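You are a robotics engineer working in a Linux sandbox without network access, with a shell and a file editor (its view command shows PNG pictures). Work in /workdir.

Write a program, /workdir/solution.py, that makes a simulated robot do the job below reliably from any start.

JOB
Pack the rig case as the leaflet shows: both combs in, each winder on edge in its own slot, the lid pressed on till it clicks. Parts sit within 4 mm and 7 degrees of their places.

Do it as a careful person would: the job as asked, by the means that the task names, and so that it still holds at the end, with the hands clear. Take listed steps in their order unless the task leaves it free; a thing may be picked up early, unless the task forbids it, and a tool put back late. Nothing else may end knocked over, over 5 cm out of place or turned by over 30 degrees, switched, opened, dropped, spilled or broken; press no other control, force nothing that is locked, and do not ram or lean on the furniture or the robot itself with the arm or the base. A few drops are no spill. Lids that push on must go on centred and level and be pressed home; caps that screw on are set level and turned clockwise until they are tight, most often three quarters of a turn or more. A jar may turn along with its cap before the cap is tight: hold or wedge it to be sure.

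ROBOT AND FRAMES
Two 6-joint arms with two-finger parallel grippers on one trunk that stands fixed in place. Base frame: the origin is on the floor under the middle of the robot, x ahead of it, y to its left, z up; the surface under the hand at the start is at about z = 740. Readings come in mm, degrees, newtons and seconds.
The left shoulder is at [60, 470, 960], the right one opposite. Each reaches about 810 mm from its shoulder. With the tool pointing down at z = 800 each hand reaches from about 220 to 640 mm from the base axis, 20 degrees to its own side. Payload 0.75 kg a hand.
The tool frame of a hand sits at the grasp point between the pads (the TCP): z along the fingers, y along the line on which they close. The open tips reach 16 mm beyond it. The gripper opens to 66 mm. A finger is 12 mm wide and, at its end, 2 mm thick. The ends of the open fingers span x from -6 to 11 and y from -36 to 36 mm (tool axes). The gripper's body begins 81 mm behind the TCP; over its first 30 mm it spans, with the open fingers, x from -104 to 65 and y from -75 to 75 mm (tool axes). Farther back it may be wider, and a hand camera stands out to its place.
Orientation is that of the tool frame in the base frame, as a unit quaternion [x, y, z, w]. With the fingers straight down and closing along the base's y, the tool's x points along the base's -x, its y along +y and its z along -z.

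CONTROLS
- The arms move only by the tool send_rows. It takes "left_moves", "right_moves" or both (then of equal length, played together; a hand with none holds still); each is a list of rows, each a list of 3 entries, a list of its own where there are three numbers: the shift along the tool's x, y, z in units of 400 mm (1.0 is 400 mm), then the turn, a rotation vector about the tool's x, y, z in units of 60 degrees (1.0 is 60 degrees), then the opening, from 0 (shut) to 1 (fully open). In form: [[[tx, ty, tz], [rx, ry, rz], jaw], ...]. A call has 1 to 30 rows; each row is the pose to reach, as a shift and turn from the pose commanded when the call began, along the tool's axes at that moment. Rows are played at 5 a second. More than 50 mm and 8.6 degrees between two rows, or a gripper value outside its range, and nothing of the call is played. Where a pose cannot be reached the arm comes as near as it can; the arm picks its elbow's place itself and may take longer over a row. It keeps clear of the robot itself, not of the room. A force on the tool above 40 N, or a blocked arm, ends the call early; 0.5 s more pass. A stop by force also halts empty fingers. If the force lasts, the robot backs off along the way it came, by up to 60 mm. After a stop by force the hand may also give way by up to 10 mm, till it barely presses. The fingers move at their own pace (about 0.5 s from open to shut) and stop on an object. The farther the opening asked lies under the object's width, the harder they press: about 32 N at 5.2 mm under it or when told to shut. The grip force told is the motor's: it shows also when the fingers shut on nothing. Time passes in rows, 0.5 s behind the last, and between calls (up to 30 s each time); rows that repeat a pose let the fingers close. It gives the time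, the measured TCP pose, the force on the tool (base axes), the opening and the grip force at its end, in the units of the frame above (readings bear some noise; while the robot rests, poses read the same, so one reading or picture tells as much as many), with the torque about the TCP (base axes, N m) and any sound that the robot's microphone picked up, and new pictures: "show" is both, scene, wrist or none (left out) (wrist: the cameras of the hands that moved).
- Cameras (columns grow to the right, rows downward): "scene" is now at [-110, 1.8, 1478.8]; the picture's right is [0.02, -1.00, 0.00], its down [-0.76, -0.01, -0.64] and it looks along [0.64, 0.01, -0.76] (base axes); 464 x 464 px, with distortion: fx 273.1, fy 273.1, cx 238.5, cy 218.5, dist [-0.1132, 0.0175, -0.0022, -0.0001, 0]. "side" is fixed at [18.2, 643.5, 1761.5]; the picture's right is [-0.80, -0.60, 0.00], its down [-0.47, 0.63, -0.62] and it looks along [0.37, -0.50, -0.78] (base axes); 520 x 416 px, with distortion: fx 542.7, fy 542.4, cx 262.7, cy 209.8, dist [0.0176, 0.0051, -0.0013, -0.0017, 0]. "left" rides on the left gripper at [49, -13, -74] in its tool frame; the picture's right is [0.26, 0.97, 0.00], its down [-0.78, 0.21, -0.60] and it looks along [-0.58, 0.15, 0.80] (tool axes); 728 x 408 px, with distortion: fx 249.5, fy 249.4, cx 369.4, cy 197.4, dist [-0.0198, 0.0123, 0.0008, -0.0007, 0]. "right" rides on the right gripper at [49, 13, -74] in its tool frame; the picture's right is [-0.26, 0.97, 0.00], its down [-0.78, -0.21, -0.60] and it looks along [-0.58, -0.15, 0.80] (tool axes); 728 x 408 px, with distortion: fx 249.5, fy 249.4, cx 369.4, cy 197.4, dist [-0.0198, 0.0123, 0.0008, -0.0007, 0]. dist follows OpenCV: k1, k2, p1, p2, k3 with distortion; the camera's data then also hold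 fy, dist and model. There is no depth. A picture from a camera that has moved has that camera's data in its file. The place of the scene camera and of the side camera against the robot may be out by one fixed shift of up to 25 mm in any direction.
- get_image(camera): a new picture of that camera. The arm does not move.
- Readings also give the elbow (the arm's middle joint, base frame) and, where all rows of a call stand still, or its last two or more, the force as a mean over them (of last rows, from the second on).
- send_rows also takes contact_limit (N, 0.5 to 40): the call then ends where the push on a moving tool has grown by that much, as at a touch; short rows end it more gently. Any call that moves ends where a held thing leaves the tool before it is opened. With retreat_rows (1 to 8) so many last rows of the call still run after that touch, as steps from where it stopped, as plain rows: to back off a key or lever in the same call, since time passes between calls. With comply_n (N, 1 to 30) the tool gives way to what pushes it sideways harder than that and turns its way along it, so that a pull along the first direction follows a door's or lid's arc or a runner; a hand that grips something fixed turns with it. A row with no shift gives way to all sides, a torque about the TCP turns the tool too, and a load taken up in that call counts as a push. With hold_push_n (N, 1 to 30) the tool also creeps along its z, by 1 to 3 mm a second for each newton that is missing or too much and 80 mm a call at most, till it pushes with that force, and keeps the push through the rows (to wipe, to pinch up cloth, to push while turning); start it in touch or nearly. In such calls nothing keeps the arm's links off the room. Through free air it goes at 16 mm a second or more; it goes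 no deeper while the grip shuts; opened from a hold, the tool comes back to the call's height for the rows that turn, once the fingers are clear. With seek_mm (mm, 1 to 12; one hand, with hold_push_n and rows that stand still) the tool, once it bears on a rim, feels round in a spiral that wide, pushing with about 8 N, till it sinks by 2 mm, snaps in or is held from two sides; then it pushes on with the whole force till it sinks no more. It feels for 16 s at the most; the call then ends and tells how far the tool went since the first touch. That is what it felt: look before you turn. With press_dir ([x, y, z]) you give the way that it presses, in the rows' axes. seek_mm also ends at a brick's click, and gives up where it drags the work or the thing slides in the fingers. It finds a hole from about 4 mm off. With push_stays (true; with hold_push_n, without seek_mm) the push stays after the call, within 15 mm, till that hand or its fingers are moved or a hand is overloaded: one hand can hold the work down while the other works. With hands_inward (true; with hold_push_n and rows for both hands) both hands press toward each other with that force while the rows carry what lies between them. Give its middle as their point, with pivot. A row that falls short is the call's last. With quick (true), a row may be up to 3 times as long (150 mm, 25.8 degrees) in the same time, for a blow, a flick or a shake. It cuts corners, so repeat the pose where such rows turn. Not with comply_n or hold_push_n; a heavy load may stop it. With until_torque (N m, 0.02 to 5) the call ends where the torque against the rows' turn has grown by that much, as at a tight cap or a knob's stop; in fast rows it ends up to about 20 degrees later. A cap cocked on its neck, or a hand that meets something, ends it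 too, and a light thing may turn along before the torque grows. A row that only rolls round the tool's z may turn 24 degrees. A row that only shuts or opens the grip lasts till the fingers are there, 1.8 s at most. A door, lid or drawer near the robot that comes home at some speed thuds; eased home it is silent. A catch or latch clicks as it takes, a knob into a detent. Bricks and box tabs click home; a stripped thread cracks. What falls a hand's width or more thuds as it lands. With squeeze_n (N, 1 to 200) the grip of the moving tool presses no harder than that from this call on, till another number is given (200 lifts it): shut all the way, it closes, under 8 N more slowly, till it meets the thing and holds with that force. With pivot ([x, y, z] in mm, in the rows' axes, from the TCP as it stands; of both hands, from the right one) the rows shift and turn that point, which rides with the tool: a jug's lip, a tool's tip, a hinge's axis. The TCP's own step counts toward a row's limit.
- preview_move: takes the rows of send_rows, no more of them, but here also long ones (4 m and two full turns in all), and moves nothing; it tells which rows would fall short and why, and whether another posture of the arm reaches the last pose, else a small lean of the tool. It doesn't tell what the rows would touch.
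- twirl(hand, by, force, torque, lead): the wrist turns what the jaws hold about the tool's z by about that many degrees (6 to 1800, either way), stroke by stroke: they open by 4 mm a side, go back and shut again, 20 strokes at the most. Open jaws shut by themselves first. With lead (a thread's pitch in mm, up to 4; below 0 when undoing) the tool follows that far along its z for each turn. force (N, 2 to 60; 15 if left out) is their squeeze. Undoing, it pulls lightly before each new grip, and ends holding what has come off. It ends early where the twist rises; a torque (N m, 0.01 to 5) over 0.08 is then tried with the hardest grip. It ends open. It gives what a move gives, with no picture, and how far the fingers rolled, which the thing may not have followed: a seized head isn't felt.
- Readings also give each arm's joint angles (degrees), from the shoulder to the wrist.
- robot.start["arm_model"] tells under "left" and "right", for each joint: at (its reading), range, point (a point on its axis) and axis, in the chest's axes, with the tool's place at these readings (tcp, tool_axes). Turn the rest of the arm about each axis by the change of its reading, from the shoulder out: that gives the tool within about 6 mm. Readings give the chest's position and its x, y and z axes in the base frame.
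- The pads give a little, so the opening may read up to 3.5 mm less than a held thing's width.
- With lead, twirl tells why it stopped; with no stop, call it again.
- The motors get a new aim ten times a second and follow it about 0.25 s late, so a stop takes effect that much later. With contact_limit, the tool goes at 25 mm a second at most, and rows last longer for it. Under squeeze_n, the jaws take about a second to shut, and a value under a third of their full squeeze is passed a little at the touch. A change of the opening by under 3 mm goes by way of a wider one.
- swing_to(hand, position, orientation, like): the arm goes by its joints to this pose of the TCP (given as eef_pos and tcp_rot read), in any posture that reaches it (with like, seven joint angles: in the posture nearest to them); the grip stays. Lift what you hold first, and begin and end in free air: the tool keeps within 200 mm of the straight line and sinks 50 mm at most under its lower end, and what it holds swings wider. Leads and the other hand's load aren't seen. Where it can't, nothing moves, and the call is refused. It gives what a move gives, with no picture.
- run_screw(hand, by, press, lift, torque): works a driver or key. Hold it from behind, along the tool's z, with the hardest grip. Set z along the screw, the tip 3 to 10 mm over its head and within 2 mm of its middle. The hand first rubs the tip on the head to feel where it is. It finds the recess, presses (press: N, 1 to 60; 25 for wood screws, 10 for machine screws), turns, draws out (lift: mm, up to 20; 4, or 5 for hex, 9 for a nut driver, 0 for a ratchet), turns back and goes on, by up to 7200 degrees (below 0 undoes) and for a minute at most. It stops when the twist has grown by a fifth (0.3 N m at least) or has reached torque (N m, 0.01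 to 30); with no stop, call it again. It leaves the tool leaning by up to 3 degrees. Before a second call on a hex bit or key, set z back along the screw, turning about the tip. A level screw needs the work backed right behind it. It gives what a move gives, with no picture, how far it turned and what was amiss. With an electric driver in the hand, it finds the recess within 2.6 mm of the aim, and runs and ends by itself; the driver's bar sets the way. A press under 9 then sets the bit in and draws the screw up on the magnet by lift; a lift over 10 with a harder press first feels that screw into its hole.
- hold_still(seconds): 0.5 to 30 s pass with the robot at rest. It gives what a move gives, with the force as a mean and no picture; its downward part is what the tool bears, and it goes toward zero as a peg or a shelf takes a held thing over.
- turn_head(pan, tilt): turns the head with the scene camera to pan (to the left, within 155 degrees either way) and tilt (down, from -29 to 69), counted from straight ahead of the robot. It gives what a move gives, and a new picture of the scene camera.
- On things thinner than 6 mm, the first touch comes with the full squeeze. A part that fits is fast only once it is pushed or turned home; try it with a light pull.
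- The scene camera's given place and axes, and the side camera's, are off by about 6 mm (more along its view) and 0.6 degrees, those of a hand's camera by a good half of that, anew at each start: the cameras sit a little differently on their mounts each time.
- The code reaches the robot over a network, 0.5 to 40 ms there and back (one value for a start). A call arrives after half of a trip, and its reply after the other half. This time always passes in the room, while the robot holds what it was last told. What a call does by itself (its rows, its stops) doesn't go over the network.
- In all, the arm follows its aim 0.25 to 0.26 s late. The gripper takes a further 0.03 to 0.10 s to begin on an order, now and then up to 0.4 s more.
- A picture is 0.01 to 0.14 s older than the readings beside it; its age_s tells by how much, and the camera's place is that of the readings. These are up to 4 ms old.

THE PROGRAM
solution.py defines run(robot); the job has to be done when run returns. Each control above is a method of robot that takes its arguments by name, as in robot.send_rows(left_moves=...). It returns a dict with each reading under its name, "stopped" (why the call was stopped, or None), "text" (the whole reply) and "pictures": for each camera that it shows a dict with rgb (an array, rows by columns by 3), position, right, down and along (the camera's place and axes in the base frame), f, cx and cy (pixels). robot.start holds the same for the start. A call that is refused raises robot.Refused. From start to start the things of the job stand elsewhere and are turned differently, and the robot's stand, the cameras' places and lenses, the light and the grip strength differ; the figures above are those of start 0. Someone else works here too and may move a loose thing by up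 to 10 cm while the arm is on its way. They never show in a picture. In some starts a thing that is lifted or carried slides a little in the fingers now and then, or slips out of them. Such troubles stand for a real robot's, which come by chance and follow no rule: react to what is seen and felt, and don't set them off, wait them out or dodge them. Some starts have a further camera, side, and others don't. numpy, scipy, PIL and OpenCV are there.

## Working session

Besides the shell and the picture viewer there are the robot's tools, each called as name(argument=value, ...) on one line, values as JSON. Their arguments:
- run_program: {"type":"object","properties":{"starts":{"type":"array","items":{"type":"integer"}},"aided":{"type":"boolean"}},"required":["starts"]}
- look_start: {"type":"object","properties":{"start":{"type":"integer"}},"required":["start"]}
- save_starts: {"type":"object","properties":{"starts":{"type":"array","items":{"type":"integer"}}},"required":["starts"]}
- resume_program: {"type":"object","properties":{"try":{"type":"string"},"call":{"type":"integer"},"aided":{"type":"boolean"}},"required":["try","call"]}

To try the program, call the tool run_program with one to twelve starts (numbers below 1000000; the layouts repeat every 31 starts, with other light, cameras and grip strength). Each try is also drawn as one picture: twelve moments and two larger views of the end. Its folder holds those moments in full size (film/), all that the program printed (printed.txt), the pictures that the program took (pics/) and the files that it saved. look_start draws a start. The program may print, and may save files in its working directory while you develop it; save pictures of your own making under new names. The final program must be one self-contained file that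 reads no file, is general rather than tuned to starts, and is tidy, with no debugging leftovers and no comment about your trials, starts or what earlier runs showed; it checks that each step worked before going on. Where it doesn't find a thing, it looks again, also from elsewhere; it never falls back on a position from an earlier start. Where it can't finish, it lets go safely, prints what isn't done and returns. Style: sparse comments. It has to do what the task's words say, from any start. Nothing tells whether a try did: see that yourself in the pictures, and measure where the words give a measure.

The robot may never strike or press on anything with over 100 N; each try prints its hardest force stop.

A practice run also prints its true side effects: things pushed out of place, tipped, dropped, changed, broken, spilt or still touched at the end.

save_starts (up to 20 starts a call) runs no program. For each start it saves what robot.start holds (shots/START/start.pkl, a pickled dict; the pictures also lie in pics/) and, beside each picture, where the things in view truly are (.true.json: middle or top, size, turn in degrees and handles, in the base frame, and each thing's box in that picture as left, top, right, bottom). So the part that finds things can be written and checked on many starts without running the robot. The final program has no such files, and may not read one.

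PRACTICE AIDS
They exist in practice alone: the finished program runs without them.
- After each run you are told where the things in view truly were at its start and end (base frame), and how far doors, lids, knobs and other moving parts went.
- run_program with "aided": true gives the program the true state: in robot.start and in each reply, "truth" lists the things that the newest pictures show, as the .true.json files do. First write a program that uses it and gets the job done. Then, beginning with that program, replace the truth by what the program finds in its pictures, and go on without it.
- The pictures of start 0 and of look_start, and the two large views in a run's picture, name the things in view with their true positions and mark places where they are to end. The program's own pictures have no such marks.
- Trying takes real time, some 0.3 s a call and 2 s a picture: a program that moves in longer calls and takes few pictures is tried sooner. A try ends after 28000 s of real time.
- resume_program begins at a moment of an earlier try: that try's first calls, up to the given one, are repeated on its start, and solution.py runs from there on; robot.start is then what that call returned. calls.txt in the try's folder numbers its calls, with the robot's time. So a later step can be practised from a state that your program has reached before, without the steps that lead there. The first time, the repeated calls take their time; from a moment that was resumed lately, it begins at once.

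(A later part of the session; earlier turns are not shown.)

View /workdir/v/a.png

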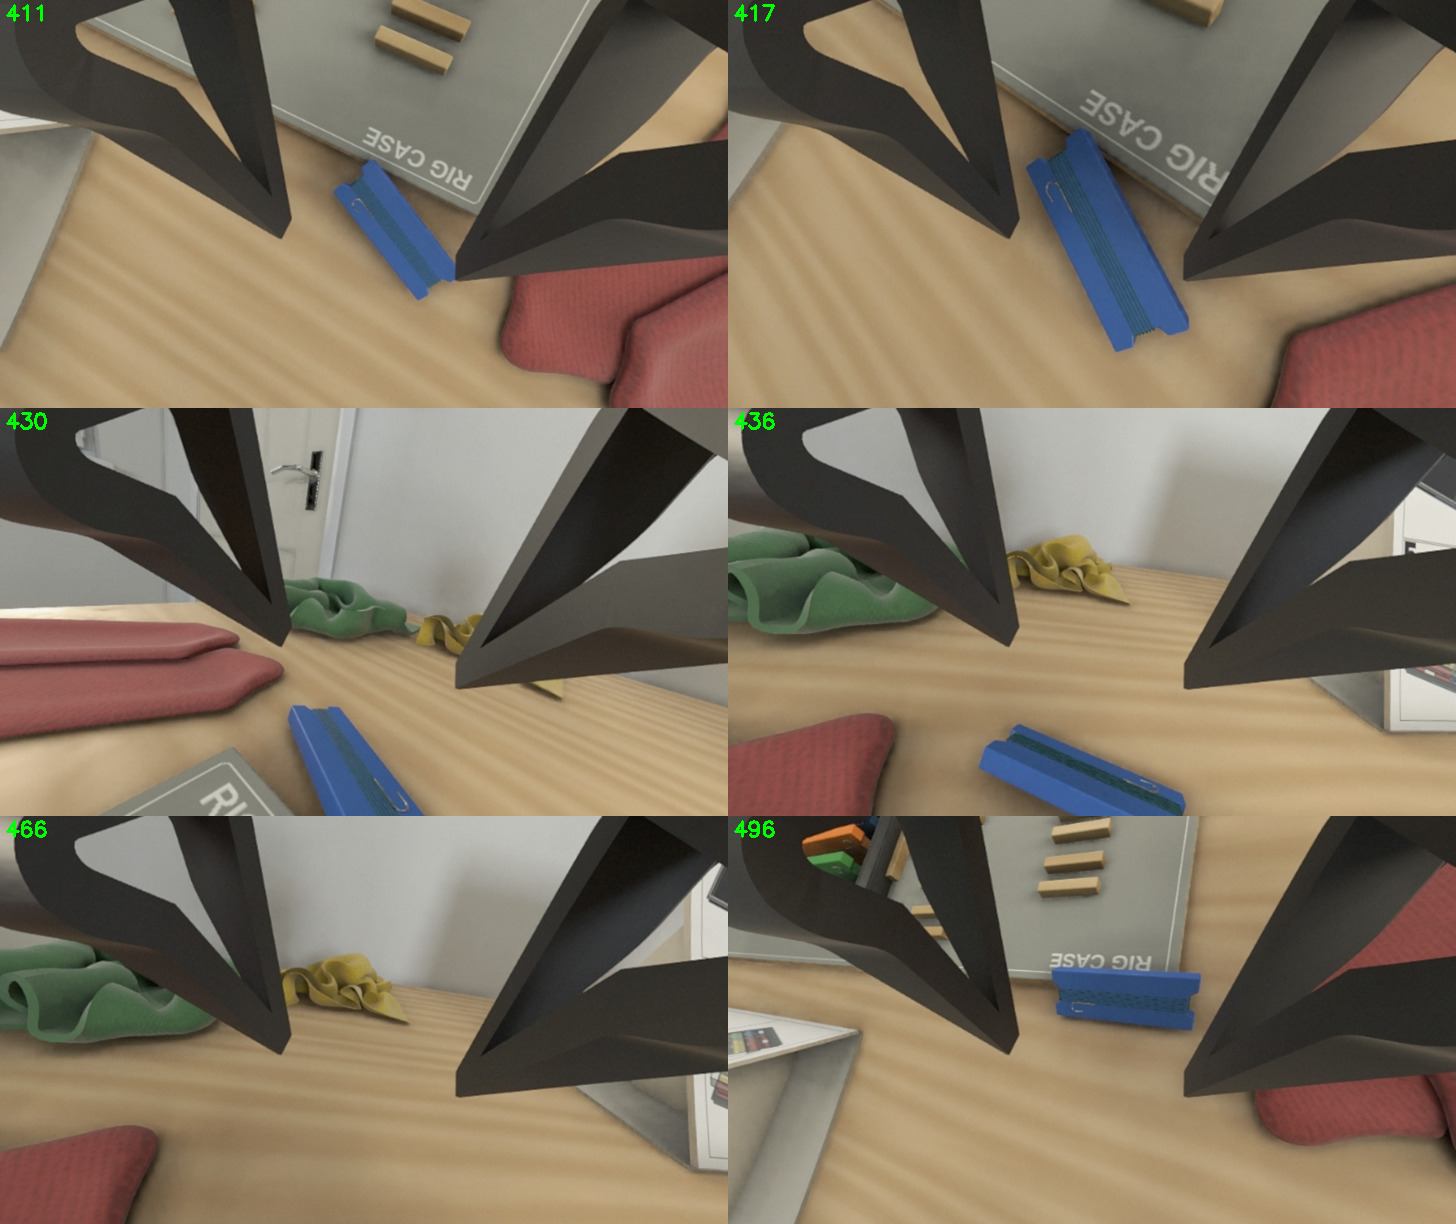

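```bash
cd /workdir && cp -r src src_037 2>/dev/null; wc -l src/*.py && cat src/h_plan.py
```

```text
  169 src/a_geom.py
  380 src/b_vision.py
   52 src/c_fingers.py
  177 src/d_kit.py
  192 src/e_arm.py
  240 src/f_cell.py
  284 src/g_find.py
  179 src/h_plan.py
  214 src/i_pack.py
  106 src/j_run.py
 1993 total


# ---------------------------------------------------------------- choosing a grasp

Plan = collections.namedtuple('Plan', 'cost arm face grasp span held purpose goal')
HOVER = 55.


def girth(thing, face):
    """Half the width between the fingers and half the height, for a grasp from that face."""
    return thing.handle[[2, 1] if face % 2 else [1, 2]]


def grasps(thing, face):
    """Tool poses in the part's frame that take it from that face, and their costs."""
    length, top = thing.handle[0], girth(thing, face)[1]
    offsets = [-39, -13, 13, 39] if thing.kind == 'comb' else [x for x in range(-48, 49, 12) if abs(x) < length - 12]
    tools, costs = [], []
    for flip, pitch, offset, shallow in itertools.product((0, 180), range(-48, 49, 8), offsets, (0, 4)):
        lowest = (TIP - PAD)[2] * np.cos(pitch * DEG) + 5 * abs(np.sin(pitch * DEG))
        height = max(top - 7, lowest + 1.2 - top) + shallow
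        if height - lowest < top - 6:
            tools.append(turn(EX, 90 * face) @ turn(EZ, flip) @ pose((offset, 0, height)) @ DOWN
                         @ turn(EY, pitch) @ pose(-PAD))
            wanted = .55 * length * np.sign(pitch + .1) * (face % 2)
            costs.append(((pitch - 20) / 24) ** 2 + ((offset - wanted) / (18 if thing.winder else 12)) ** 2 + shallow)
    return np.array(tools), np.array(costs)


def pick_costs(arm, thing, T, face, tools, terrain):
    """For each grasp the cheapest way to make it, askew if the arm is too short for a square one."""
    width, top = girth(thing, face)
    U = turn(EX, 90 * face)
    pads = np.tile(np.eye(4), (len(tools), 1, 1))
    pads[:, :3, 3] = tools[:, :3] @ np.r_[PAD, 1]
    best, made, spans = np.full(len(tools), np.inf), tools.copy(), np.zeros(len(tools))
    resting = terrain.depth(apply(T, thing.hull), 4) + 3
    skews = [(((roll * width / 10) ** 2 / min(top, 12) + (yaw / 7) ** 2), roll, yaw)
             for roll in range(-30, 31, 5) for yaw in range(-48, 49, 8) if width * abs(np.sin(roll * DEG)) < .35 * top]
    for penalty, roll, yaw in sorted(skews):
        lift = (width + 5) * abs(np.sin(roll * DEG)) * (top < 10)
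        slants = np.abs([roll, yaw]) * DEG
        span = (2 * width + 10 * np.sin(slants).sum()) / np.cos(slants).prod()
        local = pads @ U @ pose(lift * EZ) @ turn(EZ, yaw) @ turn(EX, roll) @ inv(U) @ np.linalg.inv(pads) @ tools
        world = T @ local
        cost = penalty + np.maximum(arm.strain(world), arm.strain(shifted(world, HOVER * EZ)) / 2)
        hopeful = np.flatnonzero(cost < best)
        swung = apply(world[hopeful] @ np.linalg.inv(tools[hopeful]), thing.hull)
        cost[hopeful] += terrain.crowding(world[hopeful], span + 10) + (terrain.depth(swung, 4) - resting).clip(0) / 2
        better = cost < best
        best[better], made[better], spans[better] = cost[better], local[better], span
    return best, made, spans


def goal_costs(arm, thing, face, tools, goals, penalties, terrain=None):
    """For each grasp the cheapest of the part's goal poses, and its cost."""
    world = goals[:, None] @ tools
    cost = penalties[:, None] + np.maximum(arm.strain(world), arm.strain(shifted(world, HOVER * EZ)) / 2)
    cost[world[..., 2, 2] > -.4] = np.inf
    if terrain:
        cost[np.isfinite(cost)] += terrain.crowding(world[np.isfinite(cost)], 2 * girth(thing, face)[0] + 6)
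    return cost.min(0), goals[cost.argmin(0)]


def homes(thing):
    """The part's packed poses with their costs; a winder may go into its slot leaning a little."""
    foot, scale = -thing.half[2] * EZ * .5, 3 if thing.winder else .8
    options = [(like, (lean / scale) ** 2) for lean in range(-12, 13, 2)
               for like in thing.likes(thing.home @ about(foot, turn(EX, lean)))]
    return tuple(np.array(column) for column in zip(*options))


def free_spots(thing, face, terrain, otherwise):
    """Poses with that face up on empty parts of the board; if there is none, the pose `otherwise`."""
    stance = turn(EZ, 90) @ turn(EX, -90 * face)
    hull = apply(stance, thing.hull)
    places = lattice((-145, -330), (95, 330), (15, 30)) @ np.eye(2, 3) - hull[:, 2].min() * EZ
    free = terrain.height(places[:, None] + hull, 20).max(1) < 1
    free &= terrain.height(places[:, None] + 1.2 * hull.clip(-70, 70)).min(1) > -1
    return np.array([pose(place) @ turn(EZ, yaw) @ stance for place in places[free] for yaw in (0, 180)] or [otherwise])


def plan_move(cell, thing, giver=None):
    """The best next move for a part: home, or first onto the board, into the other hand, or along the table."""
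    terrain, plans = cell.terrain(thing), []
    face = thing.face(EZ - EY * giver.side if giver else EZ)
    upright = face % 2 == 0 if thing.winder else face == 0
    tools, base = grasps(thing, face)
    spots = free_spots(thing, face, terrain, giver.source if giver else thing.pose)
    onward = norm(spots[:, :3, 3] - thing.pose[:3, 3]) / 300 + (5 if upright or giver else 15)
    homeward = upright and thing is cell.due
    homing = {arm: goal_costs(arm, thing, face, tools, *homes(thing), terrain) for arm in cell.arms if homeward}
    if homeward:
        onward += np.min([(arm.strain(spots[:, None] @ tools) + base + homing[arm][0]).min(1) for arm in homing], 0)
    for arm in cell.arms:
        if arm is giver:
            continue
        cost, made, spans = pick_costs(arm, thing, thing.pose, face, tools, terrain)
        if giver:
            hand = np.vstack([finger_points(2 * girth(thing, face)[0] + 16), HOUSING_POINTS])
            room = hand_distance(apply(inv(giver.tool) @ thing.pose @ made, hand), giver.width + 10)
            cost += (10 - room).clip(0) ** 2
        routes = {'aside': goal_costs(arm, thing, face, tools, spots, onward)}
        if homeward:
            routes['home'] = homing[arm]
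        elif not (upright or giver):
            routes['pass'] = pass_costs(arm, thing, face, tools, terrain)
        for purpose, (ending, goals) in routes.items():
            k = np.argmin(base + cost + ending)
            plans.append(Plan(base[k] + cost[k] + ending[k], arm, face, made[k], spans[k], tools[k], purpose, goals[k]))
    if not giver and girth(thing, face)[1] < 10 and cheapest(plans).cost > 20:
        plans += drag_plans(cell, thing, face, terrain)
    best = cheapest(plans)
    if best.cost > 150:
        raise Setback('no grasp in reach')
    return best


def pass_costs(arm, thing, face, tools, terrain):
    """As goal_costs, for holding the part out between the arms with its next face and a free end toward the other."""
    place = pose((*apply(arm.stand, 390 * EX)[:2], 85)) @ turn(EX, -45 * arm.side)
    goals = np.array([place @ turn(EZ, yaw) @ turn(EX, -90 * face) for yaw in (0, 180)])
    bottom_offered = (goals[:, 2, 2] < 0) * (2 if thing.winder or face == 2 else 40)
    cost, goals = goal_costs(arm, thing, face, tools, goals, bottom_offered, terrain)
    covered = apply(tools, PAD - np.outer([15, 70], EZ))[..., 0]
    free_end = thing.half[0] + np.maximum(covered.min(1), -covered.max(1))
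    return cost + (48 - free_end).clip(0) ** 2 / 2, goals


def drag_plans(cell, thing, face, terrain):
    """Ways to slide a flat part under a fingertip to where it can be grasped."""
    (tools, base), top = grasps(thing, face), girth(thing, face)[1]
    level = turn(EZ, heading(thing.pose[:3, 0])) @ turn(EX, -90 * face)
    core = thing.hull * (1 - [8, 1, 4] / thing.half)
    lying, along = apply(thing.pose, core), thing.pose[:3, 0]
    xs = np.unique(np.clip(thing.pose[0, 3] + np.array([-25, -12, -6, 0, 6, 12, 20, 35]), TABLE_EDGE + 12, 205))
    for x, dy in itertools.product(xs, (0, -40, 40, -100, 100, -170, 170, -250, 250)):
        goal = shifted(level, (x, thing.pose[1, 3] + dy, 0))
        ground = terrain.height(apply(goal, core))
        goal[2, 3] = ground.max() + top
        offset = gap(thing.pose, goal)[:3]
        swept = lying + np.linspace(0, offset * [1, 1, 0], 30)[:, None]
        free = terrain.depth(swept, 0).max() < terrain.depth(lying, 0) + 1 and abs(goal[1, 3]) < 410 - thing.half[0]
        if free and np.ptp(ground) < 1 and norm(offset[:2]) > 3 * max(1, -offset[2]):
            cost = min((pick_costs(arm, thing, goal, face, tools, terrain)[0] + base).min() for arm in cell.arms)
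            ahead, downhill = np.clip(offset @ along / 300, -.35, .35), -5 * along[2]
            spot = thing.pose[:3, 3] + along * thing.half[0] * np.clip(ahead + downhill, -.55, .55) + top * EZ
            effort, arm, tool = plan_touch(cell, terrain, spot, -10 * EZ, offset - 10 * EZ)
            grasp = inv(thing.pose) @ tool
            cost += 8 - min(12 * abs(downhill), 9) + norm(offset) / 50 + effort / 2
            yield Plan(cost, arm, face, grasp, 0, grasp, 'drag', goal)


def plan_aside(cell, arm):
    """A free place on the board for what the hand holds; if need be, setting it down swivels it in the fingers."""
    thing, terrain, options = arm.load, cell.terrain(), []
    face = thing.face(-arm.tool[:3, 2])
    spots = free_spots(thing, face, terrain, arm.source)
    way = norm(spots[:, :3, 3] - thing.pose[:3, 3]) / 100 - 2 * spots[:, :3, 0] @ thing.pose[:3, 0]
    for swivel in range(-24, 25, 8):
        tools = spots @ inv(about(PAD, turn(EY, swivel)) @ arm.grip)
        cost = way + arm.strain(tools) + terrain.crowding(tools, arm.width + 6) + abs(swivel)
        options.append((cost.min(), tools[cost.argmin()] @ arm.grip))
    cost, goal = cheapest(options)
    if not np.isfinite(cost):
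        raise Setback('no free place in reach')
    return goal


def plan_touch(cell, terrain, spot, *ways):
    """The cost, the arm and the pose of its shut fingers on a point, from where they can push these ways."""
    options = []
    for arm in cell.arms:
        tools = arm.leanings(spot) @ DOWN @ pose(-TIP)
        tools[:, :3, 3] += tools[:, :3, 0] * np.clip(30 * tools[:, 2, :1], -5, 5)
        cost = sum(arm.strain(shifted(tools, way)) for way in (HOVER * EZ, *ways)) + 8 * (1 + tools[:, 2, 2])
        cost += terrain.crowding(shifted(tools, 2 * EZ), 0) + 4 * abs(tools[:, 2, 1]) + .5 * (arm in cell.parked)
        options.append((cost.min(), arm, tools[cost.argmin()]))
    return cheapest(options)
```

```bash
cd /workdir && cat src/i_pack.py
```

```text
# ---------------------------------------------------------------- picking and placing

def approach(cell, thing, giver=None):
    """Brings a hand over the part and looks, until the part is seen to lie as planned."""
    for attempt in range(4):
        if thing.pose is None:
            raise Setback('not found')
        plan, before = plan_move(cell, thing, giver), thing.pose
        normal = (thing.pose @ turn(EX, 90 * plan.face))[:3, 2]
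        plan.arm.jaw = 2 * girth(thing, plan.face)[0] + 30 if giver else WIDE
        cell.transit(plan.arm, shifted(thing.pose @ plan.grasp, HOVER * normal))
        view, rivals = cell.look(plan.arm), []
        if not giver:
            terrain = cell.terrain(thing)
            thing.pose = terrain.settled(thing)
            rivals = [T for T in (before, terrain.levelled(thing, before)) if max(apart(T, thing.pose)) > 3]
        rivals += [thing.pose @ turn(EX, 180)] * (thing.kind == 'comb' and plan.face % 2)
        if not cell.follow(view, thing, spread([4, 4, 2], [2.5, 2.5, 4]), rivals):
            thing.pose = thing.pose if giver else None
            raise Setback('not where it was')
        if not (attempt or giver) and strike_missing(cell, Chart(view), thing):
            take_stock(cell, thing)
        elif max(apart(before, thing.pose)) < 6:
            return plan
    raise Setback('does not lie still')


def drag(cell, thing, plan):
    arm, tool, offset = plan.arm, thing.pose @ plan.grasp, gap(thing.pose, plan.goal)[:3]
    offset += 2 * unit(offset * [1, 1, 0])
    cell.set_jaw(arm, 0)
    cell.glide(arm, shifted(tool, 12 * EZ), pace=.2)
    cell.glide(arm, *(shifted(tool, way) for way in (-10 * EZ, offset - 10 * EZ, offset + 50 * EZ)), pace=.12)
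    unmoved = [thing.pose @ turn(EX, roll) for roll in (-18, 0, 18)]
    thing.pose, arm.jaw = plan.goal, WIDE
    if not cell.follow(cell.look(arm), thing, spread([6, 6, 2], [3, 3, 6]), unmoved):
        thing.pose = None
        raise Setback('did not slide as meant')
    note('dragged', thing, plan.goal)


def pick(cell, thing, plan, giver=None):
    """Takes the part from where it lies, or from the other hand."""
    arm, width, terrain = plan.arm, 2 * girth(thing, plan.face)[0], cell.terrain(thing)
    normal, tool = (thing.pose @ turn(EX, 90 * plan.face))[:3, 2], thing.pose @ plan.grasp
    openings = np.minimum(plan.span + np.array([16, 13, 10, 7]), WIDE)
    arm.jaw = min(openings, key=lambda opening: terrain.crowding(tool, opening) - opening / 4)
    cell.glide(arm, shifted(tool, 20 * normal), pace=.2)
    for step, height in enumerate((12, 4, 0, 0)):
        if step == 2 and not cell.follow(cell.look(arm), thing, spread(1.5, 2)):
            raise Setback('not seen between the fingers')
        pad = apply(arm.tool, PAD)
        miss = apply(thing.pose @ plan.grasp, PAD) + height * normal - pad
        note('pickmiss %d %s jaw %.1f span %.1f' % (step, (miss @ np.c_[tool[:3, 1], normal]).round(1), arm.jaw, plan.span))
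        if norm(miss) > 1.2:
            cell.nudge(arm, miss, pad)
    note('grasp', thing, arm.tool @ inv(plan.grasp))
    cell.set_jaw(arm, 0)
    if not width - 5 < arm.width < plan.span + 4:
        thing.pose = thing.pose if giver else None
        raise Setback('the fingers missed it')
    arm.load, arm.grip, arm.source = thing, inv(plan.held), giver.source if giver else thing.pose
    if giver:
        giver.load = None
        cell.set_jaw(giver, giver.width + 12)
        cell.withdraw(giver, 55)
        cell.park(giver)
    else:
        cell.glide(arm, shifted(arm.tool, (52 - apply(thing.pose, thing.hull)[:, 2].min()) * EZ), pace=.3)
    askew = [arm.tool @ inv(nudged(plan.held, share * gap(plan.held, plan.grasp) * [0, 0, 0, 0, 1, 1]))
             for share in np.linspace(0, 1, int(apart(plan.held, plan.grasp)[1] / 7) + 1)[1:] if width > 20]
    cell.follow_load(arm, cell.look(arm), askew)
    note('held %s' % (gap(inv(arm.grip), plan.held)[3:] / DEG).round())


def observe(cell, arm, homing):
    """Corrects the load's pose and, on its way home, that of the case and of the comb that takes it."""
    view, base = cell.look(arm), arm.load.base
    if homing:
        cell.follow_case(view)
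        if base is not cell.case:
            cell.follow(view, base, spread([.4, .4, .1], [.05, .05, .2]))
        cell.follow_load(arm, view)


def lower(cell, arm, goal, rims):
    """Brings the load over the pose goal() and feels it down past rims at these heights; tells if it got past."""
    thing, top, bottom = arm.load, max(rims, default=0), min(rims, default=0)
    weights, play, near = ([1, .5], 1, 7) if thing.winder else ([1, 1], .3, 3)

    def miss():
        return apply(goal() @ inv(thing.pose), thing.foot) - thing.foot

    observe(cell, arm, rims)
    cell.glide(arm, shifted(goal(), (top + 14) * EZ) @ inv(arm.grip), pace=.2)
    note('aligned', thing, goal())
    observe(cell, arm, rims)
    held_up = wiggles = slides = 0
    for _ in range(45):
        height, yaw = -miss()[2], gap(thing.pose, goal())[5]
        blocked = held_up > 3 and arm.force[2] > 3 or held_up > 10
        note('p %.1f f %.1f w %d' % (held_up, arm.force[2], wiggles), thing, goal())
        if height < .8 or cell.clicked or blocked and (wiggles == 3 or not rims or height < near):
            break
        if rims and abs(yaw) > play * DEG and (blocked or height > bottom):
            cell.roll(arm, .8 * yaw / arm.tool[2, 2])
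        offset = miss()[:2]
        beside = norm(offset * weights) > .5
        if blocked and (slides == 3 or not beside):
            wiggles, slides, step = wiggles + 1, 0, 1 if arm.force[2] < 7 else -1
            cell.wiggle(arm, 1.5 + 1.5 * wiggles, step)
            observe(cell, arm, rims)
        elif blocked:
            slides, step = slides + 1, .5 if arm.force[2] < 7 else -1
            cell.nudge(arm, np.r_[unit(offset) * np.clip(norm(offset), .8, 2.5), -step], thing.foot)
        else:
            wary = beside and any(0 < height - rim < 5 for rim in rims)
            step = 1.5 if wary else min(3.5 if height > bottom - 2 else 5, height + .5)
            gain = np.interp(norm(offset), (1, 4), (.55, .8))
            cell.nudge(arm, np.r_[np.clip(gain * offset, -3, 3), -step], thing.foot)
        held_up = max((1 if blocked else .85) * held_up + step - (height + miss()[2]), 0)
    past = cell.clicked or not rims or -miss()[2] < bottom - 2.5
    for _ in range(2):
        if past and rims and thing.winder and abs(miss()[1]) > 1.2:
            cell.nudge(arm, .7 * miss() * EY, thing.foot)
            note('centred', thing, goal())
    return past


def place(cell, arm, goal, homing):
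    """Sets the load down at a pose, lets go, and looks where it came to lie."""
    thing = arm.load
    base = thing.base if homing else cell.case
    seat = inv(base.pose) @ goal
    cell.transit(arm, shifted(goal, 50 * EZ) @ inv(arm.grip))
    for _ in range(2):
        if lower(cell, arm, lambda: base.pose @ seat, RIMS[thing.kind] if homing else ()):
            break
        cell.glide(arm, shifted(goal, 45 * EZ) @ inv(arm.grip))
    else:
        raise Setback('does not go in')
    let_go(cell, arm)
    if not cell.follow(cell.look(arm), thing, spread([2, 2, 3], 3)):
        thing.pose = None
        raise Setback('not where it was set down')
    note('released', thing, goal)


def let_go(cell, arm):
    arm.load = None
    if not arm.jaw:
        cell.set_jaw(arm, arm.width + 10)
    cell.withdraw(arm)
    arm.jaw = WIDE


def pack(cell, thing):
    """Brings a part to its place, if need be by way of the other hand or the board; just aside if it is not due."""
    for _ in range(6):
        plan = approach(cell, thing)
        if plan.purpose == 'drag':
            drag(cell, thing, plan)
            continue
        pick(cell, thing, plan)
        arm, tool = plan.arm, plan.goal @ inv(plan.arm.grip)
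        cramped = arm.strain(tool) > 30 or cell.terrain().crowding(tool, arm.width + 6) > 18
        if cramped or apart(inv(arm.grip), plan.held)[1] > 14:
            plan = plan._replace(purpose='aside', goal=plan_aside(cell, arm))
        if plan.purpose == 'pass':
            cell.transit(arm, tool)
            cell.follow_load(arm, cell.look(arm))
            plan = approach(cell, thing, arm)
            pick(cell, thing, plan, arm)
        place(cell, plan.arm, plan.goal, plan.purpose == 'home')
        if plan.purpose == 'home':
            break
        if thing is not cell.due:
            return
    if not (thing.check_seat() or audit(cell, [thing])):
        raise Setback('does not sit right')


def recover(cell):
    """Takes the hands clear of the work, setting down on the board what they hold."""
    for arm in sorted(set(cell.arms) - cell.parked, key=lambda arm: bool(arm.load)):
        arm.mishaps.append(arm.q)
        for attempt in range(4):
            with contextlib.suppress(Setback):
                if arm.load and not cell.clicked and attempt < 3:
                    if not attempt:
                        cell.withdraw(arm, 30)
                    place(cell, arm, plan_aside(cell, arm), False)
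                else:
                    let_go(cell, arm)
                break


def press_lid(cell):
    """Presses beside the handle with shut fingers until the lid clicks."""
    spot = cell.lid.home[:3, 3] + [-22, 0, 0]
    _, arm, tool = plan_touch(cell, cell.terrain(), spot, -50 * EZ)
    cell.transit(arm, shifted(tool, 45 * EZ))
    cell.set_jaw(arm, 0)
    cell.glide(arm, shifted(tool, 14 * EZ), pace=.2)
    for _ in range(25):
        cell.shift(arm, np.outer([2, 4], -EZ))
        note('press %.1f %s' % (arm.force[2], np.round(apply(arm.tool, TIP) - spot, 1)))
        if arm.force[2] > (20 if cell.clicked else 33):
            break
    cell.withdraw(arm, 55)
    if not cell.clicked:
        raise Setback('no click')
```

```bash
cd /workdir && cat src/d_kit.py src/e_arm.py
```

```text
# ---------------------------------------------------------------- the kit

COLOURS = ('red', 'orange', 'yellow', 'green', 'blue')
TABLE_HEIGHT = 740.
TABLE_EDGE = -225.
BOARD_THICKNESS = 12.
BAY = {'long': 45.65, 'short': -68.85}
SLOT_PITCH = 26.
CASE_FLOOR, CASE_FLANGE, CASE_RIM = 4., 18., 24.
COMB_BASE = 3.
PLAY = np.array([1.3, 1.4, .15, .08 * DEG, .08 * DEG, .6 * DEG])
RIMS = {'comb': (20, 12), 'long': (17, 14), 'short': (14,), 'lid': (6,)}
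SHEET = Shape([box((0, 2), (-210, 210), (0, 297), 'paper')], 2.)
SHEET_LEAN = pose(4 * EZ) @ turn(EY, 29)
STRIPES = {'long': (-134, -61), 'short': (-187, -143)}
FIRST_STRIPE, STRIPE_PITCH = 35., 15.4


def board_shape():
    """The board with its racks and stops; its origin lies under the middle of the case."""
    boxes = [box((TABLE_EDGE, 700), (-650, 750), (-40, -BOARD_THICKNESS), 'table'),
             box((-185, 135), (-390, 390), (-.4, 0), 'board'),
             box((-184.9, 134.9), (-389.9, 389.9), (-BOARD_THICKNESS, -.4), 'block')]
    for s in SIDES:
        boxes += [box((-25 + s * 155.3, -25 + s * 154.1), (-385.3, 385.3), (-.1, .02), 'line'),
                  box((-180.3, 130.3), (s * 385.3, s * 384.1), (-.1, .02), 'line'),
                  box((-44.8, 44.8), (s * 116.6, s * 124.5), (0, 7.7), 'block')]
        boxes += [box((s * 73.5, s * 81.4), (y - 19.9, y + 19.9), (0, 7.7), 'block') for y in (-80, 80)]
        boxes += [box((x + 46 * k + s * 6.2, x + 46 * k + s * 13.7), (y - 21.8, y + 21.8), (0, 7.7), 'block')
                  for k in range(5) for x, y in ((-125, 312.5), (-91, 190.2))]
    return Shape(boxes)


def on_board(points, margin=0):
    return (abs(points[..., :2] + [25, 0]) < np.array([160, 390]) + margin).all(-1)


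def case_shape():
    boxes = [box((-70, 70), (-113, 113), (0, CASE_FLOOR), 'mat'), box((-71, 71), (-25, -22), (0, 20), 'case')]
    for s in SIDES:
        boxes += [box((s * 72.3, s * 70), (-115.2, 115.2), (0, CASE_RIM), 'case'),
                  box((-72.3, 72.3), (s * 115.2, s * 113), (0, CASE_RIM), 'case'),
                  box((s * 76.45, s * 71), (-119.5, 119.5), (15, 17.7), 'case'),
                  box((-76.45, 76.45), (s * 119.5, s * 114), (15, 17.7), 'case')]
        boxes += [box((s * 70, s * 64.05), (y + t * 15.5, y + t * 18.5), (1, 15.9), 'rib')
                  for t in SIDES for y in BAY.values()]
    return Shape(boxes)


def winder_shape(half, colour):
    rails = [box((-half, half), (-4.45, 4.45), (s * 15, s * 6.8), colour) for s in SIDES]
    return Shape(rails + [box((3.3 - half, half - 3.3), (-4.45, 4.45), (-6.8, 6.8), colour)], 1.)


def comb_shape():
    ends = [-69.4] + [k * SLOT_PITCH + s * 5.55 for k in range(-2, 3) for s in SIDES] + [69.4]
    teeth = [box(ends[i:i + 2], (-14.85, 14.85), (-5.6, 8.2), 'comb') for i in range(0, 12, 2)]
    slots = [box(ends[i:i + 2], (-14.7, 14.7), (-5.7, -5.55), 'slot') for i in range(1, 11, 2)]
    return Shape(teeth + slots + [box((-69.4, 69.4), (-14.85, 14.85), (-8.5, -5.6), 'comb')], 1.)


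def lid_shape():
    boxes = [box((s * 43.9, s * 34.7), (-4.5, 4.5), (-1.5, 15.5), 'blue') for s in SIDES]
    boxes += [box((-44.5, 44.5), (-5.75, 5.75), (15.5, 23.2), 'blue'),
              box((-119.8, 119.8), (-76.5, 76.5), (-25, -1.5), 'pane')]
    for s in SIDES:
        boxes += [box((-117.3, 117.3), (s * 74.05, s * 74), (-25, -5), 'pane'),
                  box((s * 117.35, s * 117.3), (-74, 74), (-25, -5), 'pane')]
    return Shape(boxes, 1.)


def leaflet_shape():
    """Steps that cover the leaning leaflet; the origin is the middle of its foot."""
    return Shape([box((12 * k, 200), (-212, 212), (0, 24 * (k + 1)), 'paper') for k in range(11)], 50.)


class Thing:
    """A loose part: x runs along it, z is up when it stands as it is packed."""

    def __init__(self, kind, colour):
        self.kind, self.colour = kind, colour
        self.winder = kind in BAY
        self.name = f'{kind} {colour} winder' if self.winder else kind
        if self.winder:
            self.shape = winder_shape(64.64 if kind == 'long' else 41.2, colour)
        else:
            self.shape = {'comb': comb_shape, 'lid': lid_shape, 'case': case_shape}[kind]()
        self.half = -self.shape.extent[0]
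        self.handle = self.shape.hi[2] if kind == 'lid' else self.half
        self.hull = lattice(*self.shape.extent, (8, 12, 50))
        painted = self.shape.paint == PAINT[colour]
        self.patch = lattice(self.shape.lo[painted].min(0), self.shape.hi[painted].max(0))
        self.pose = self.last_seen = self.base = self.seat = None
        self.packed = False

    @property
    def body(self):
        return self.shape, self.pose

    @property
    def home(self):
        return self.base.pose @ self.seat if self.base else np.eye(4)

    @property
    def foot(self):
        return apply(self.pose, -self.half[2] * np.sign(self.pose[2, 2]) * EZ)

    def face(self, up=EZ):
        """Which long face looks most toward `up`, in quarter turns about x from the top."""
        return int(np.argmax([(self.pose @ turn(EX, 90 * k))[:3, 2] @ up for k in range(4)]))

    def likes(self, T):
        """The poses in which the part looks as it does at T."""
        turns = [np.eye(4), turn(EZ, 180)] + [turn(EX, 180), turn(EY, 180)] * self.winder
        return T @ np.array(turns)

    def hinders(self, other, stuck):
        """Whether this part lies close by one that is stuck, or as a winder in a loose comb or in its place."""
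        if other is self or other.packed or self.packed or self.pose is None:
            return False
        zones = [(other.pose, 1), (other.home, (5, 5, 25))] * (self.winder and other.kind == 'comb')
        return any((abs(apply(inv(T) @ self.pose, self.hull)) < other.half + margin).all(1).any()
                   for T, margin in zones + [(other.pose, 30)] * stuck if T is not None)

    def check_seat(self):
        """Notes and tells whether the part was last seen in its place."""
        self.packed = False
        if self.pose is not None and self.base.packed:
            self.pose = min(self.likes(self.pose), key=lambda like: apart(like, self.home)[1])
            mm, degrees = ([2.6, 3.2, 3.5], 4.5) if self.winder else (2.5, 2)
            self.packed = norm(gap(self.home, self.pose)[:3] / mm) < 1 and apart(self.pose, self.home)[1] < degrees
        return self.packed


class Terrain:
    """A height map of bodies, one cell a millimetre."""

    CORNER, CELLS = np.array([-320, -620]), np.array([760, 1240])

    def __init__(self, bodies):
        heights = np.full(self.CELLS, -BOARD_THICKNESS, np.float32)
        boxes = [apply(T, lattice(lo, hi)) for shape, T in bodies for lo, hi in zip(shape.lo, shape.hi)]
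        for corners in sorted(boxes, key=lambda c: c[:, 2].max()):
            hull = cv2.convexHull(np.round(corners[:, :2] - self.CORNER)[:, ::-1].astype(np.int32))
            cv2.fillConvexPoly(heights, hull, corners[:, 2].max())
        self.maps = {0: heights}

    def height(self, points, radius=0):
        if radius not in self.maps:
            self.maps[radius] = cv2.dilate(self.maps[0], disc(radius))
        cells = np.clip(points[..., :2] - self.CORNER + .5, 0, self.CELLS - 1).astype(int)
        return self.maps[radius][cells[..., 0], cells[..., 1]]

    def depth(self, points, radius, above=0.):
        """How deep the points reach into the terrain, were it wider by `radius` and higher by `above`."""
        return np.maximum((self.height(points, radius) + above - points[..., 2]).max(-1), 0)

    def settled(self, thing):
        """The part's pose, let down onto the terrain if it hangs in the air."""
        hull = apply(thing.pose, thing.hull)
        air = (hull[:, 2] - self.height(hull, 1)).min()
        return shifted(thing.pose, -air * EZ) if air > 4 else thing.pose

    def levelled(self, thing, T):
        """The pose in which the part stands level on the terrain, under where its top is at T."""
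        k = np.argmax(abs(T[2, :3]))
        up = T[:3, k] * np.sign(T[2, k])
        T = about(T[:3, 3] + thing.half[k] * up, pose(R=Rotation.align_vectors([EZ], [up])[0].as_matrix())) @ T
        return shifted(T, (np.median(self.height(apply(T, thing.hull))) + thing.half[k] - T[2, 3]) * EZ)

    def crowding(self, tools, width):
        """A cost for each tool pose that grows as the hand comes close to things."""
        fingers, housing = apply(tools, finger_points(width)), apply(tools, HOUSING_POINTS)
        return (4 * self.depth(fingers, 1) + .3 * np.minimum(self.depth(fingers, 4), 8)
                + 4 * self.depth(housing, 8, 6) + .15 * np.minimum(self.depth(housing, 16, 16), 20))


# ---------------------------------------------------------------- an arm

class Setback(Exception):
    """A step did not work; the part has to be looked at and tried anew."""


class Arm:
    """One arm: its readings, its last command, and a running estimate of where its tool truly is.

    The estimate's state is a shift (3), joint offsets (6), a twist of the tool (6) and a local rest (6)."""

    BODY_FRONT = 163.
    LOCAL = spread(.7, .15)
    JITTER = spread(.15, .05)
    SAG = np.array([0, 0, .25, 0, .05, 0]) * DEG
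    FRICTION = np.array([.13, 1.3, .38, .14, .24, .22]) * DEG
    BOUNDS = np.array([[-120, -60, 26, -115, 13, -170], [120, 69, 160, 115, 120, 170]]) * DEG
    COMFORT = np.array([[-100, -40, 48, -85, 28, -160], [100, 61, 140, 85, 108, 160]]) * DEG

    def __init__(self, start, name):
        self.name = name
        self.side = 1 if name == 'left' else -1
        self.kin = Kinematics(start['arm_model'][name], np.array(start['chest position'], float))
        self.read(start)
        self.aim, self.jaw, self.in_step = self.q.copy(), WIDE, False
        self.way = np.zeros(6)
        self.trim = np.zeros((2, 6))
        self.stand = np.eye(4)
        self.forget()
        self.mount = self.told_mount = inv(self.kin.forward(self.q)) @ View(start['pictures'][name]).pose
        self.mount_share, self.calibrated = 0., False
        self.load = self.grip = self.source = None
        self.mishaps = []

    def forget(self):
        deviations = np.r_[[15, 15, 5], np.array([1, .8, 1, 2, 2, 2]) * DEG, [.5] * 3, [.25 * DEG] * 3, np.zeros(6)]
        self.state, self.cov, self.anchor = np.zeros(21), np.diag(deviations ** 2), self.q.copy()
        self.cov[15:, 15:] = self.LOCAL

    def read(self, reply):
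        q = self.kin.angles(reply[self.name + '_joint angles'])
        told = pose(reply[self.name + '_eef_pos'], Rotation.from_quat(reply[self.name + '_tcp_rot']).as_matrix())
        J, rounding = self.kin.jacobian(q), (.04 * DEG) ** 2
        rest = gap(self.kin.forward(q), told)
        self.q = q + rounding * J.T @ np.linalg.solve(rounding * J @ J.T + spread(.07, .05), rest)
        self.width = reply[self.name + '_grip_width']
        self.force = np.array(reply[self.name + '_ft_force'])

    def memory(self, q):
        return np.exp(-norm((q - self.anchor) * [1, 1, 1, .5, .5, .3]) / (120 * DEG))

    def tool_at(self, q):
        x = self.state
        T = self.stand @ self.kin.forward(q + x[3:9]) @ pose(x[9:12], rot(x[12:15]))
        return nudged(shifted(T, x[:3]), x[15:] * self.memory(q))

    @property
    def tool(self):
        return self.tool_at(self.q)

    def rough_joints(self, tools):
        x = self.state
        return self.kin.inverse(inv(self.stand) @ pose(-x[:3]) @ tools @ inv(pose(x[9:12], rot(x[12:15])))) - x[3:9]

    def joints(self, tool):
        """The readings at which the tool truly has this pose."""
        q = self.rough_joints(tool)
        if not np.isnan(q).any():
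            q = self.rough_joints(nudged(tool, -self.state[15:] * self.memory(q)))
        if not ((q > self.BOUNDS[0] - 6 * DEG) & (q < self.BOUNDS[1] + 4 * DEG)).all():
            raise Setback('out of reach')
        return q

    def room(self, tools, points):
        """For each tool pose, how far these points of the hand stay in front of the robot's body."""
        return apply(inv(shifted(self.stand, self.state[:3])) @ tools, points)[..., 0].min(-1) - self.BODY_FRONT

    def strain(self, tools):
        """A cost for each tool pose: near the ends of the arm's range, the robot's body, or an earlier mishap."""
        q = self.rough_joints(tools)
        used = np.nan_to_num((q[..., None, :] - self.COMFORT) / (self.BOUNDS - self.COMFORT), nan=2).clip(0)
        room = self.room(tools, HAND_CORNERS)
        cost = np.where(used < 1, 4 * used ** 2, np.inf).sum((-1, -2))
        cost += np.where(room > 0, 10 * (1 - room / 20).clip(0) ** 2, np.inf)
        return cost + sum(3 * np.exp(-(norm(np.nan_to_num(q) - mishap) / (20 * DEG)) ** 2) for mishap in self.mishaps)

    def leanings(self, point):
        """Frames at a point, turned all round and leaning more and more toward this arm."""
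        sideways = unit(np.cross(point - apply(self.stand, self.kin.shoulder), EZ))
        return np.array([pose(point) @ turn(sideways, lean) @ turn(EZ, yaw)
                         for lean in range(0, 61, 10) for yaw in range(0, 360, 20)])

    def camera_prior(self, doubt):
        """Brings the estimate to the present posture; gives the camera's pose, its sensitivity and its covariance."""
        keep = self.memory(self.q)
        fade = np.r_[np.ones(15), np.full(6, keep)]
        self.state, self.cov, self.anchor = self.state * fade, self.cov * np.outer(fade, fade), self.q.copy()
        self.cov[15:, 15:] += (1 - keep ** 2 + doubt) * self.LOCAL
        tool, J = self.tool, self.kin.jacobian(self.q + self.state[3:9])
        camera = tool @ self.mount
        L = lever(camera[:3, 3] - tool[:3, 3])
        H = L @ np.c_[np.eye(6, 3), twice(self.stand) @ J, twice(tool), np.eye(6)]
        return camera, H, H @ self.cov @ H.T + L @ self.JITTER @ L.T

    def absorb(self, H, prior, fit):
        """Takes in a fit of the camera against the fixed scene."""
        blend = self.cov @ H.T @ np.linalg.inv(np.eye(6) + fit.info @ prior)
        self.state = self.state - blend @ fit.pull
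        cov = self.cov - blend @ fit.info @ H @ self.cov
        self.cov = (cov + cov.T) / 2

    def find_mount(self, view):
        """Places the camera on the hand by the outline of the fingers, if this picture shows it best so far."""
        view.pose = self.told_mount
        fit = view.fit(finger_edges(self.width).moved, view.pose[:3, 3], spread([2.8, 2.8, 4.8], .25, view.pose))
        if fit.share > max(self.mount_share, .6):
            mount = inv(fit.motion) @ view.pose
            if norm(gap(mount, self.mount)) > 1:
                self.forget()
            self.mount, self.mount_share = mount, fit.share

    def lag(self, q, way):
        """How far the joints rest from their command after last turning `way` (-1 to 1 each)."""
        lag = self.SAG - way * self.FRICTION + (1 - way) / 2 * self.trim[0] + (1 + way) / 2 * self.trim[1]
        reach = self.kin.upper * np.sin(q[1] + self.kin.bend) + self.kin.fore * np.sin(q[1] + q[2])
        lag[1] += .003 * DEG * reach
        return lag

    def astray(self, aim):
        """Whether the arm rests farther from a command than sag, friction and the push on the tool explain."""
        rest = aim + self.lag(self.q, np.zeros(6))
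        excess = norm((abs(self.q - rest) - self.FRICTION).clip(0)) / DEG
        mm, degrees = apart(self.kin.forward(rest), self.kin.forward(self.q))
        return excess > 3 + .1 * abs(self.force[2]) and (mm > 25 or degrees > 3)

    def aims(self, path):
        """Commands, a row each, that make the readings follow a path in spite of sag and friction."""
        aims, before = [self.aim], self.q
        for q in path:
            self.way = np.clip(self.way + (q - before) / (self.FRICTION * .04 + .015 * DEG), -1, 1)
            aim = np.clip(q - self.lag(q, self.way), *(self.kin.limits + [.3 * DEG, -.3 * DEG]).T)
            aims += list(np.linspace(aims[-1], aim, int(self.strides(aims[-1], aim)) + 2)[1:])
            before = q
        return aims[1:]

    def shift_for(self, offset, point):
        """The shift of the command that moves a point of the hand by `offset`, given the joints' play."""
        J, offset = self.kin.jacobian(self.aim), offset @ self.stand[:3, :3]
        effect = (lever((point - self.tool[:3, 3]) @ self.stand[:3, :3]) @ J)[:3]
        extra = lattice((-4, -4, -4), (4, 4, 2), (.25, .25, 1))
        lead = self.way * self.FRICTION + (offset + extra) @ np.linalg.inv(J)[:, :3].T
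        miss = (lead - np.clip(lead, -self.FRICTION, self.FRICTION)) @ effect.T - offset
        return offset + extra[np.argmin(miss ** 2 @ [1, 1, .15] + extra ** 2 @ [.015, .015, .03])]

    def learn_lag(self, before, gain):
        turned = (self.q - before) * self.way
        surprise = np.clip(self.q - self.aim - self.lag(self.q, self.way), -.6 * DEG, .6 * DEG)
        for j in np.flatnonzero((abs(self.way) > .8) & (turned > -.05 * DEG)):
            k = int(self.way[j] > 0)
            self.trim[k, j] = np.clip(self.trim[k, j] + gain * surprise[j], -DEG, DEG)

    def rows(self, aims):
        start = inv(self.kin.forward(self.aim))
        steps = [start @ self.kin.forward(q) for q in aims]
        return [[np.round(T[:3, 3] / 400, 7).tolist(), np.round(rotvec(T) / (60 * DEG), 7).tolist(), self.jaw / WIDE]
                for T in steps]

    def strides(self, a, b):
        """The length of a move between two postures, in longest rows."""
        twist = self.kin.jacobian((a + b) / 2) @ (b - a)
        return max(norm(twist[:3]) / 48, norm(twist[3:]) / (8.3 * DEG), abs(b - a).max() / (12 * DEG))

    def paced(self, postures, pace):
        """A path from here through the postures at up to `pace` strides a row, easing in and out."""
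        postures = np.array([self.q, *postures])
        marks = np.cumsum([0] + [self.strides(a, b) + 1e-6 for a, b in zip(postures, postures[1:])])
        count = np.arange(1, marks[-1] / pace + 3)
        speed = np.minimum(np.minimum(count, count[::-1]) / 3, 1)
        at = np.cumsum(speed) / speed.sum() * marks[-1]
        return list(np.transpose([np.interp(at, marks, joint) for joint in postures.T]))

    def line(self, start, end):
        twist = gap(start, end)
        steps = int(norm(twist[:3]) / 6 + norm(twist[3:]) / (3 * DEG)) + 1
        return [self.joints(nudged(start, twist * (k + 1) / steps)) for k in range(steps)]

    def outline(self):
        """Points of the hand and of its load, in the tool's frame."""
        load = [apply(self.grip, self.load.hull)] if self.load else []
        return np.vstack([finger_points(self.width), HOUSING_POINTS, *load])
```

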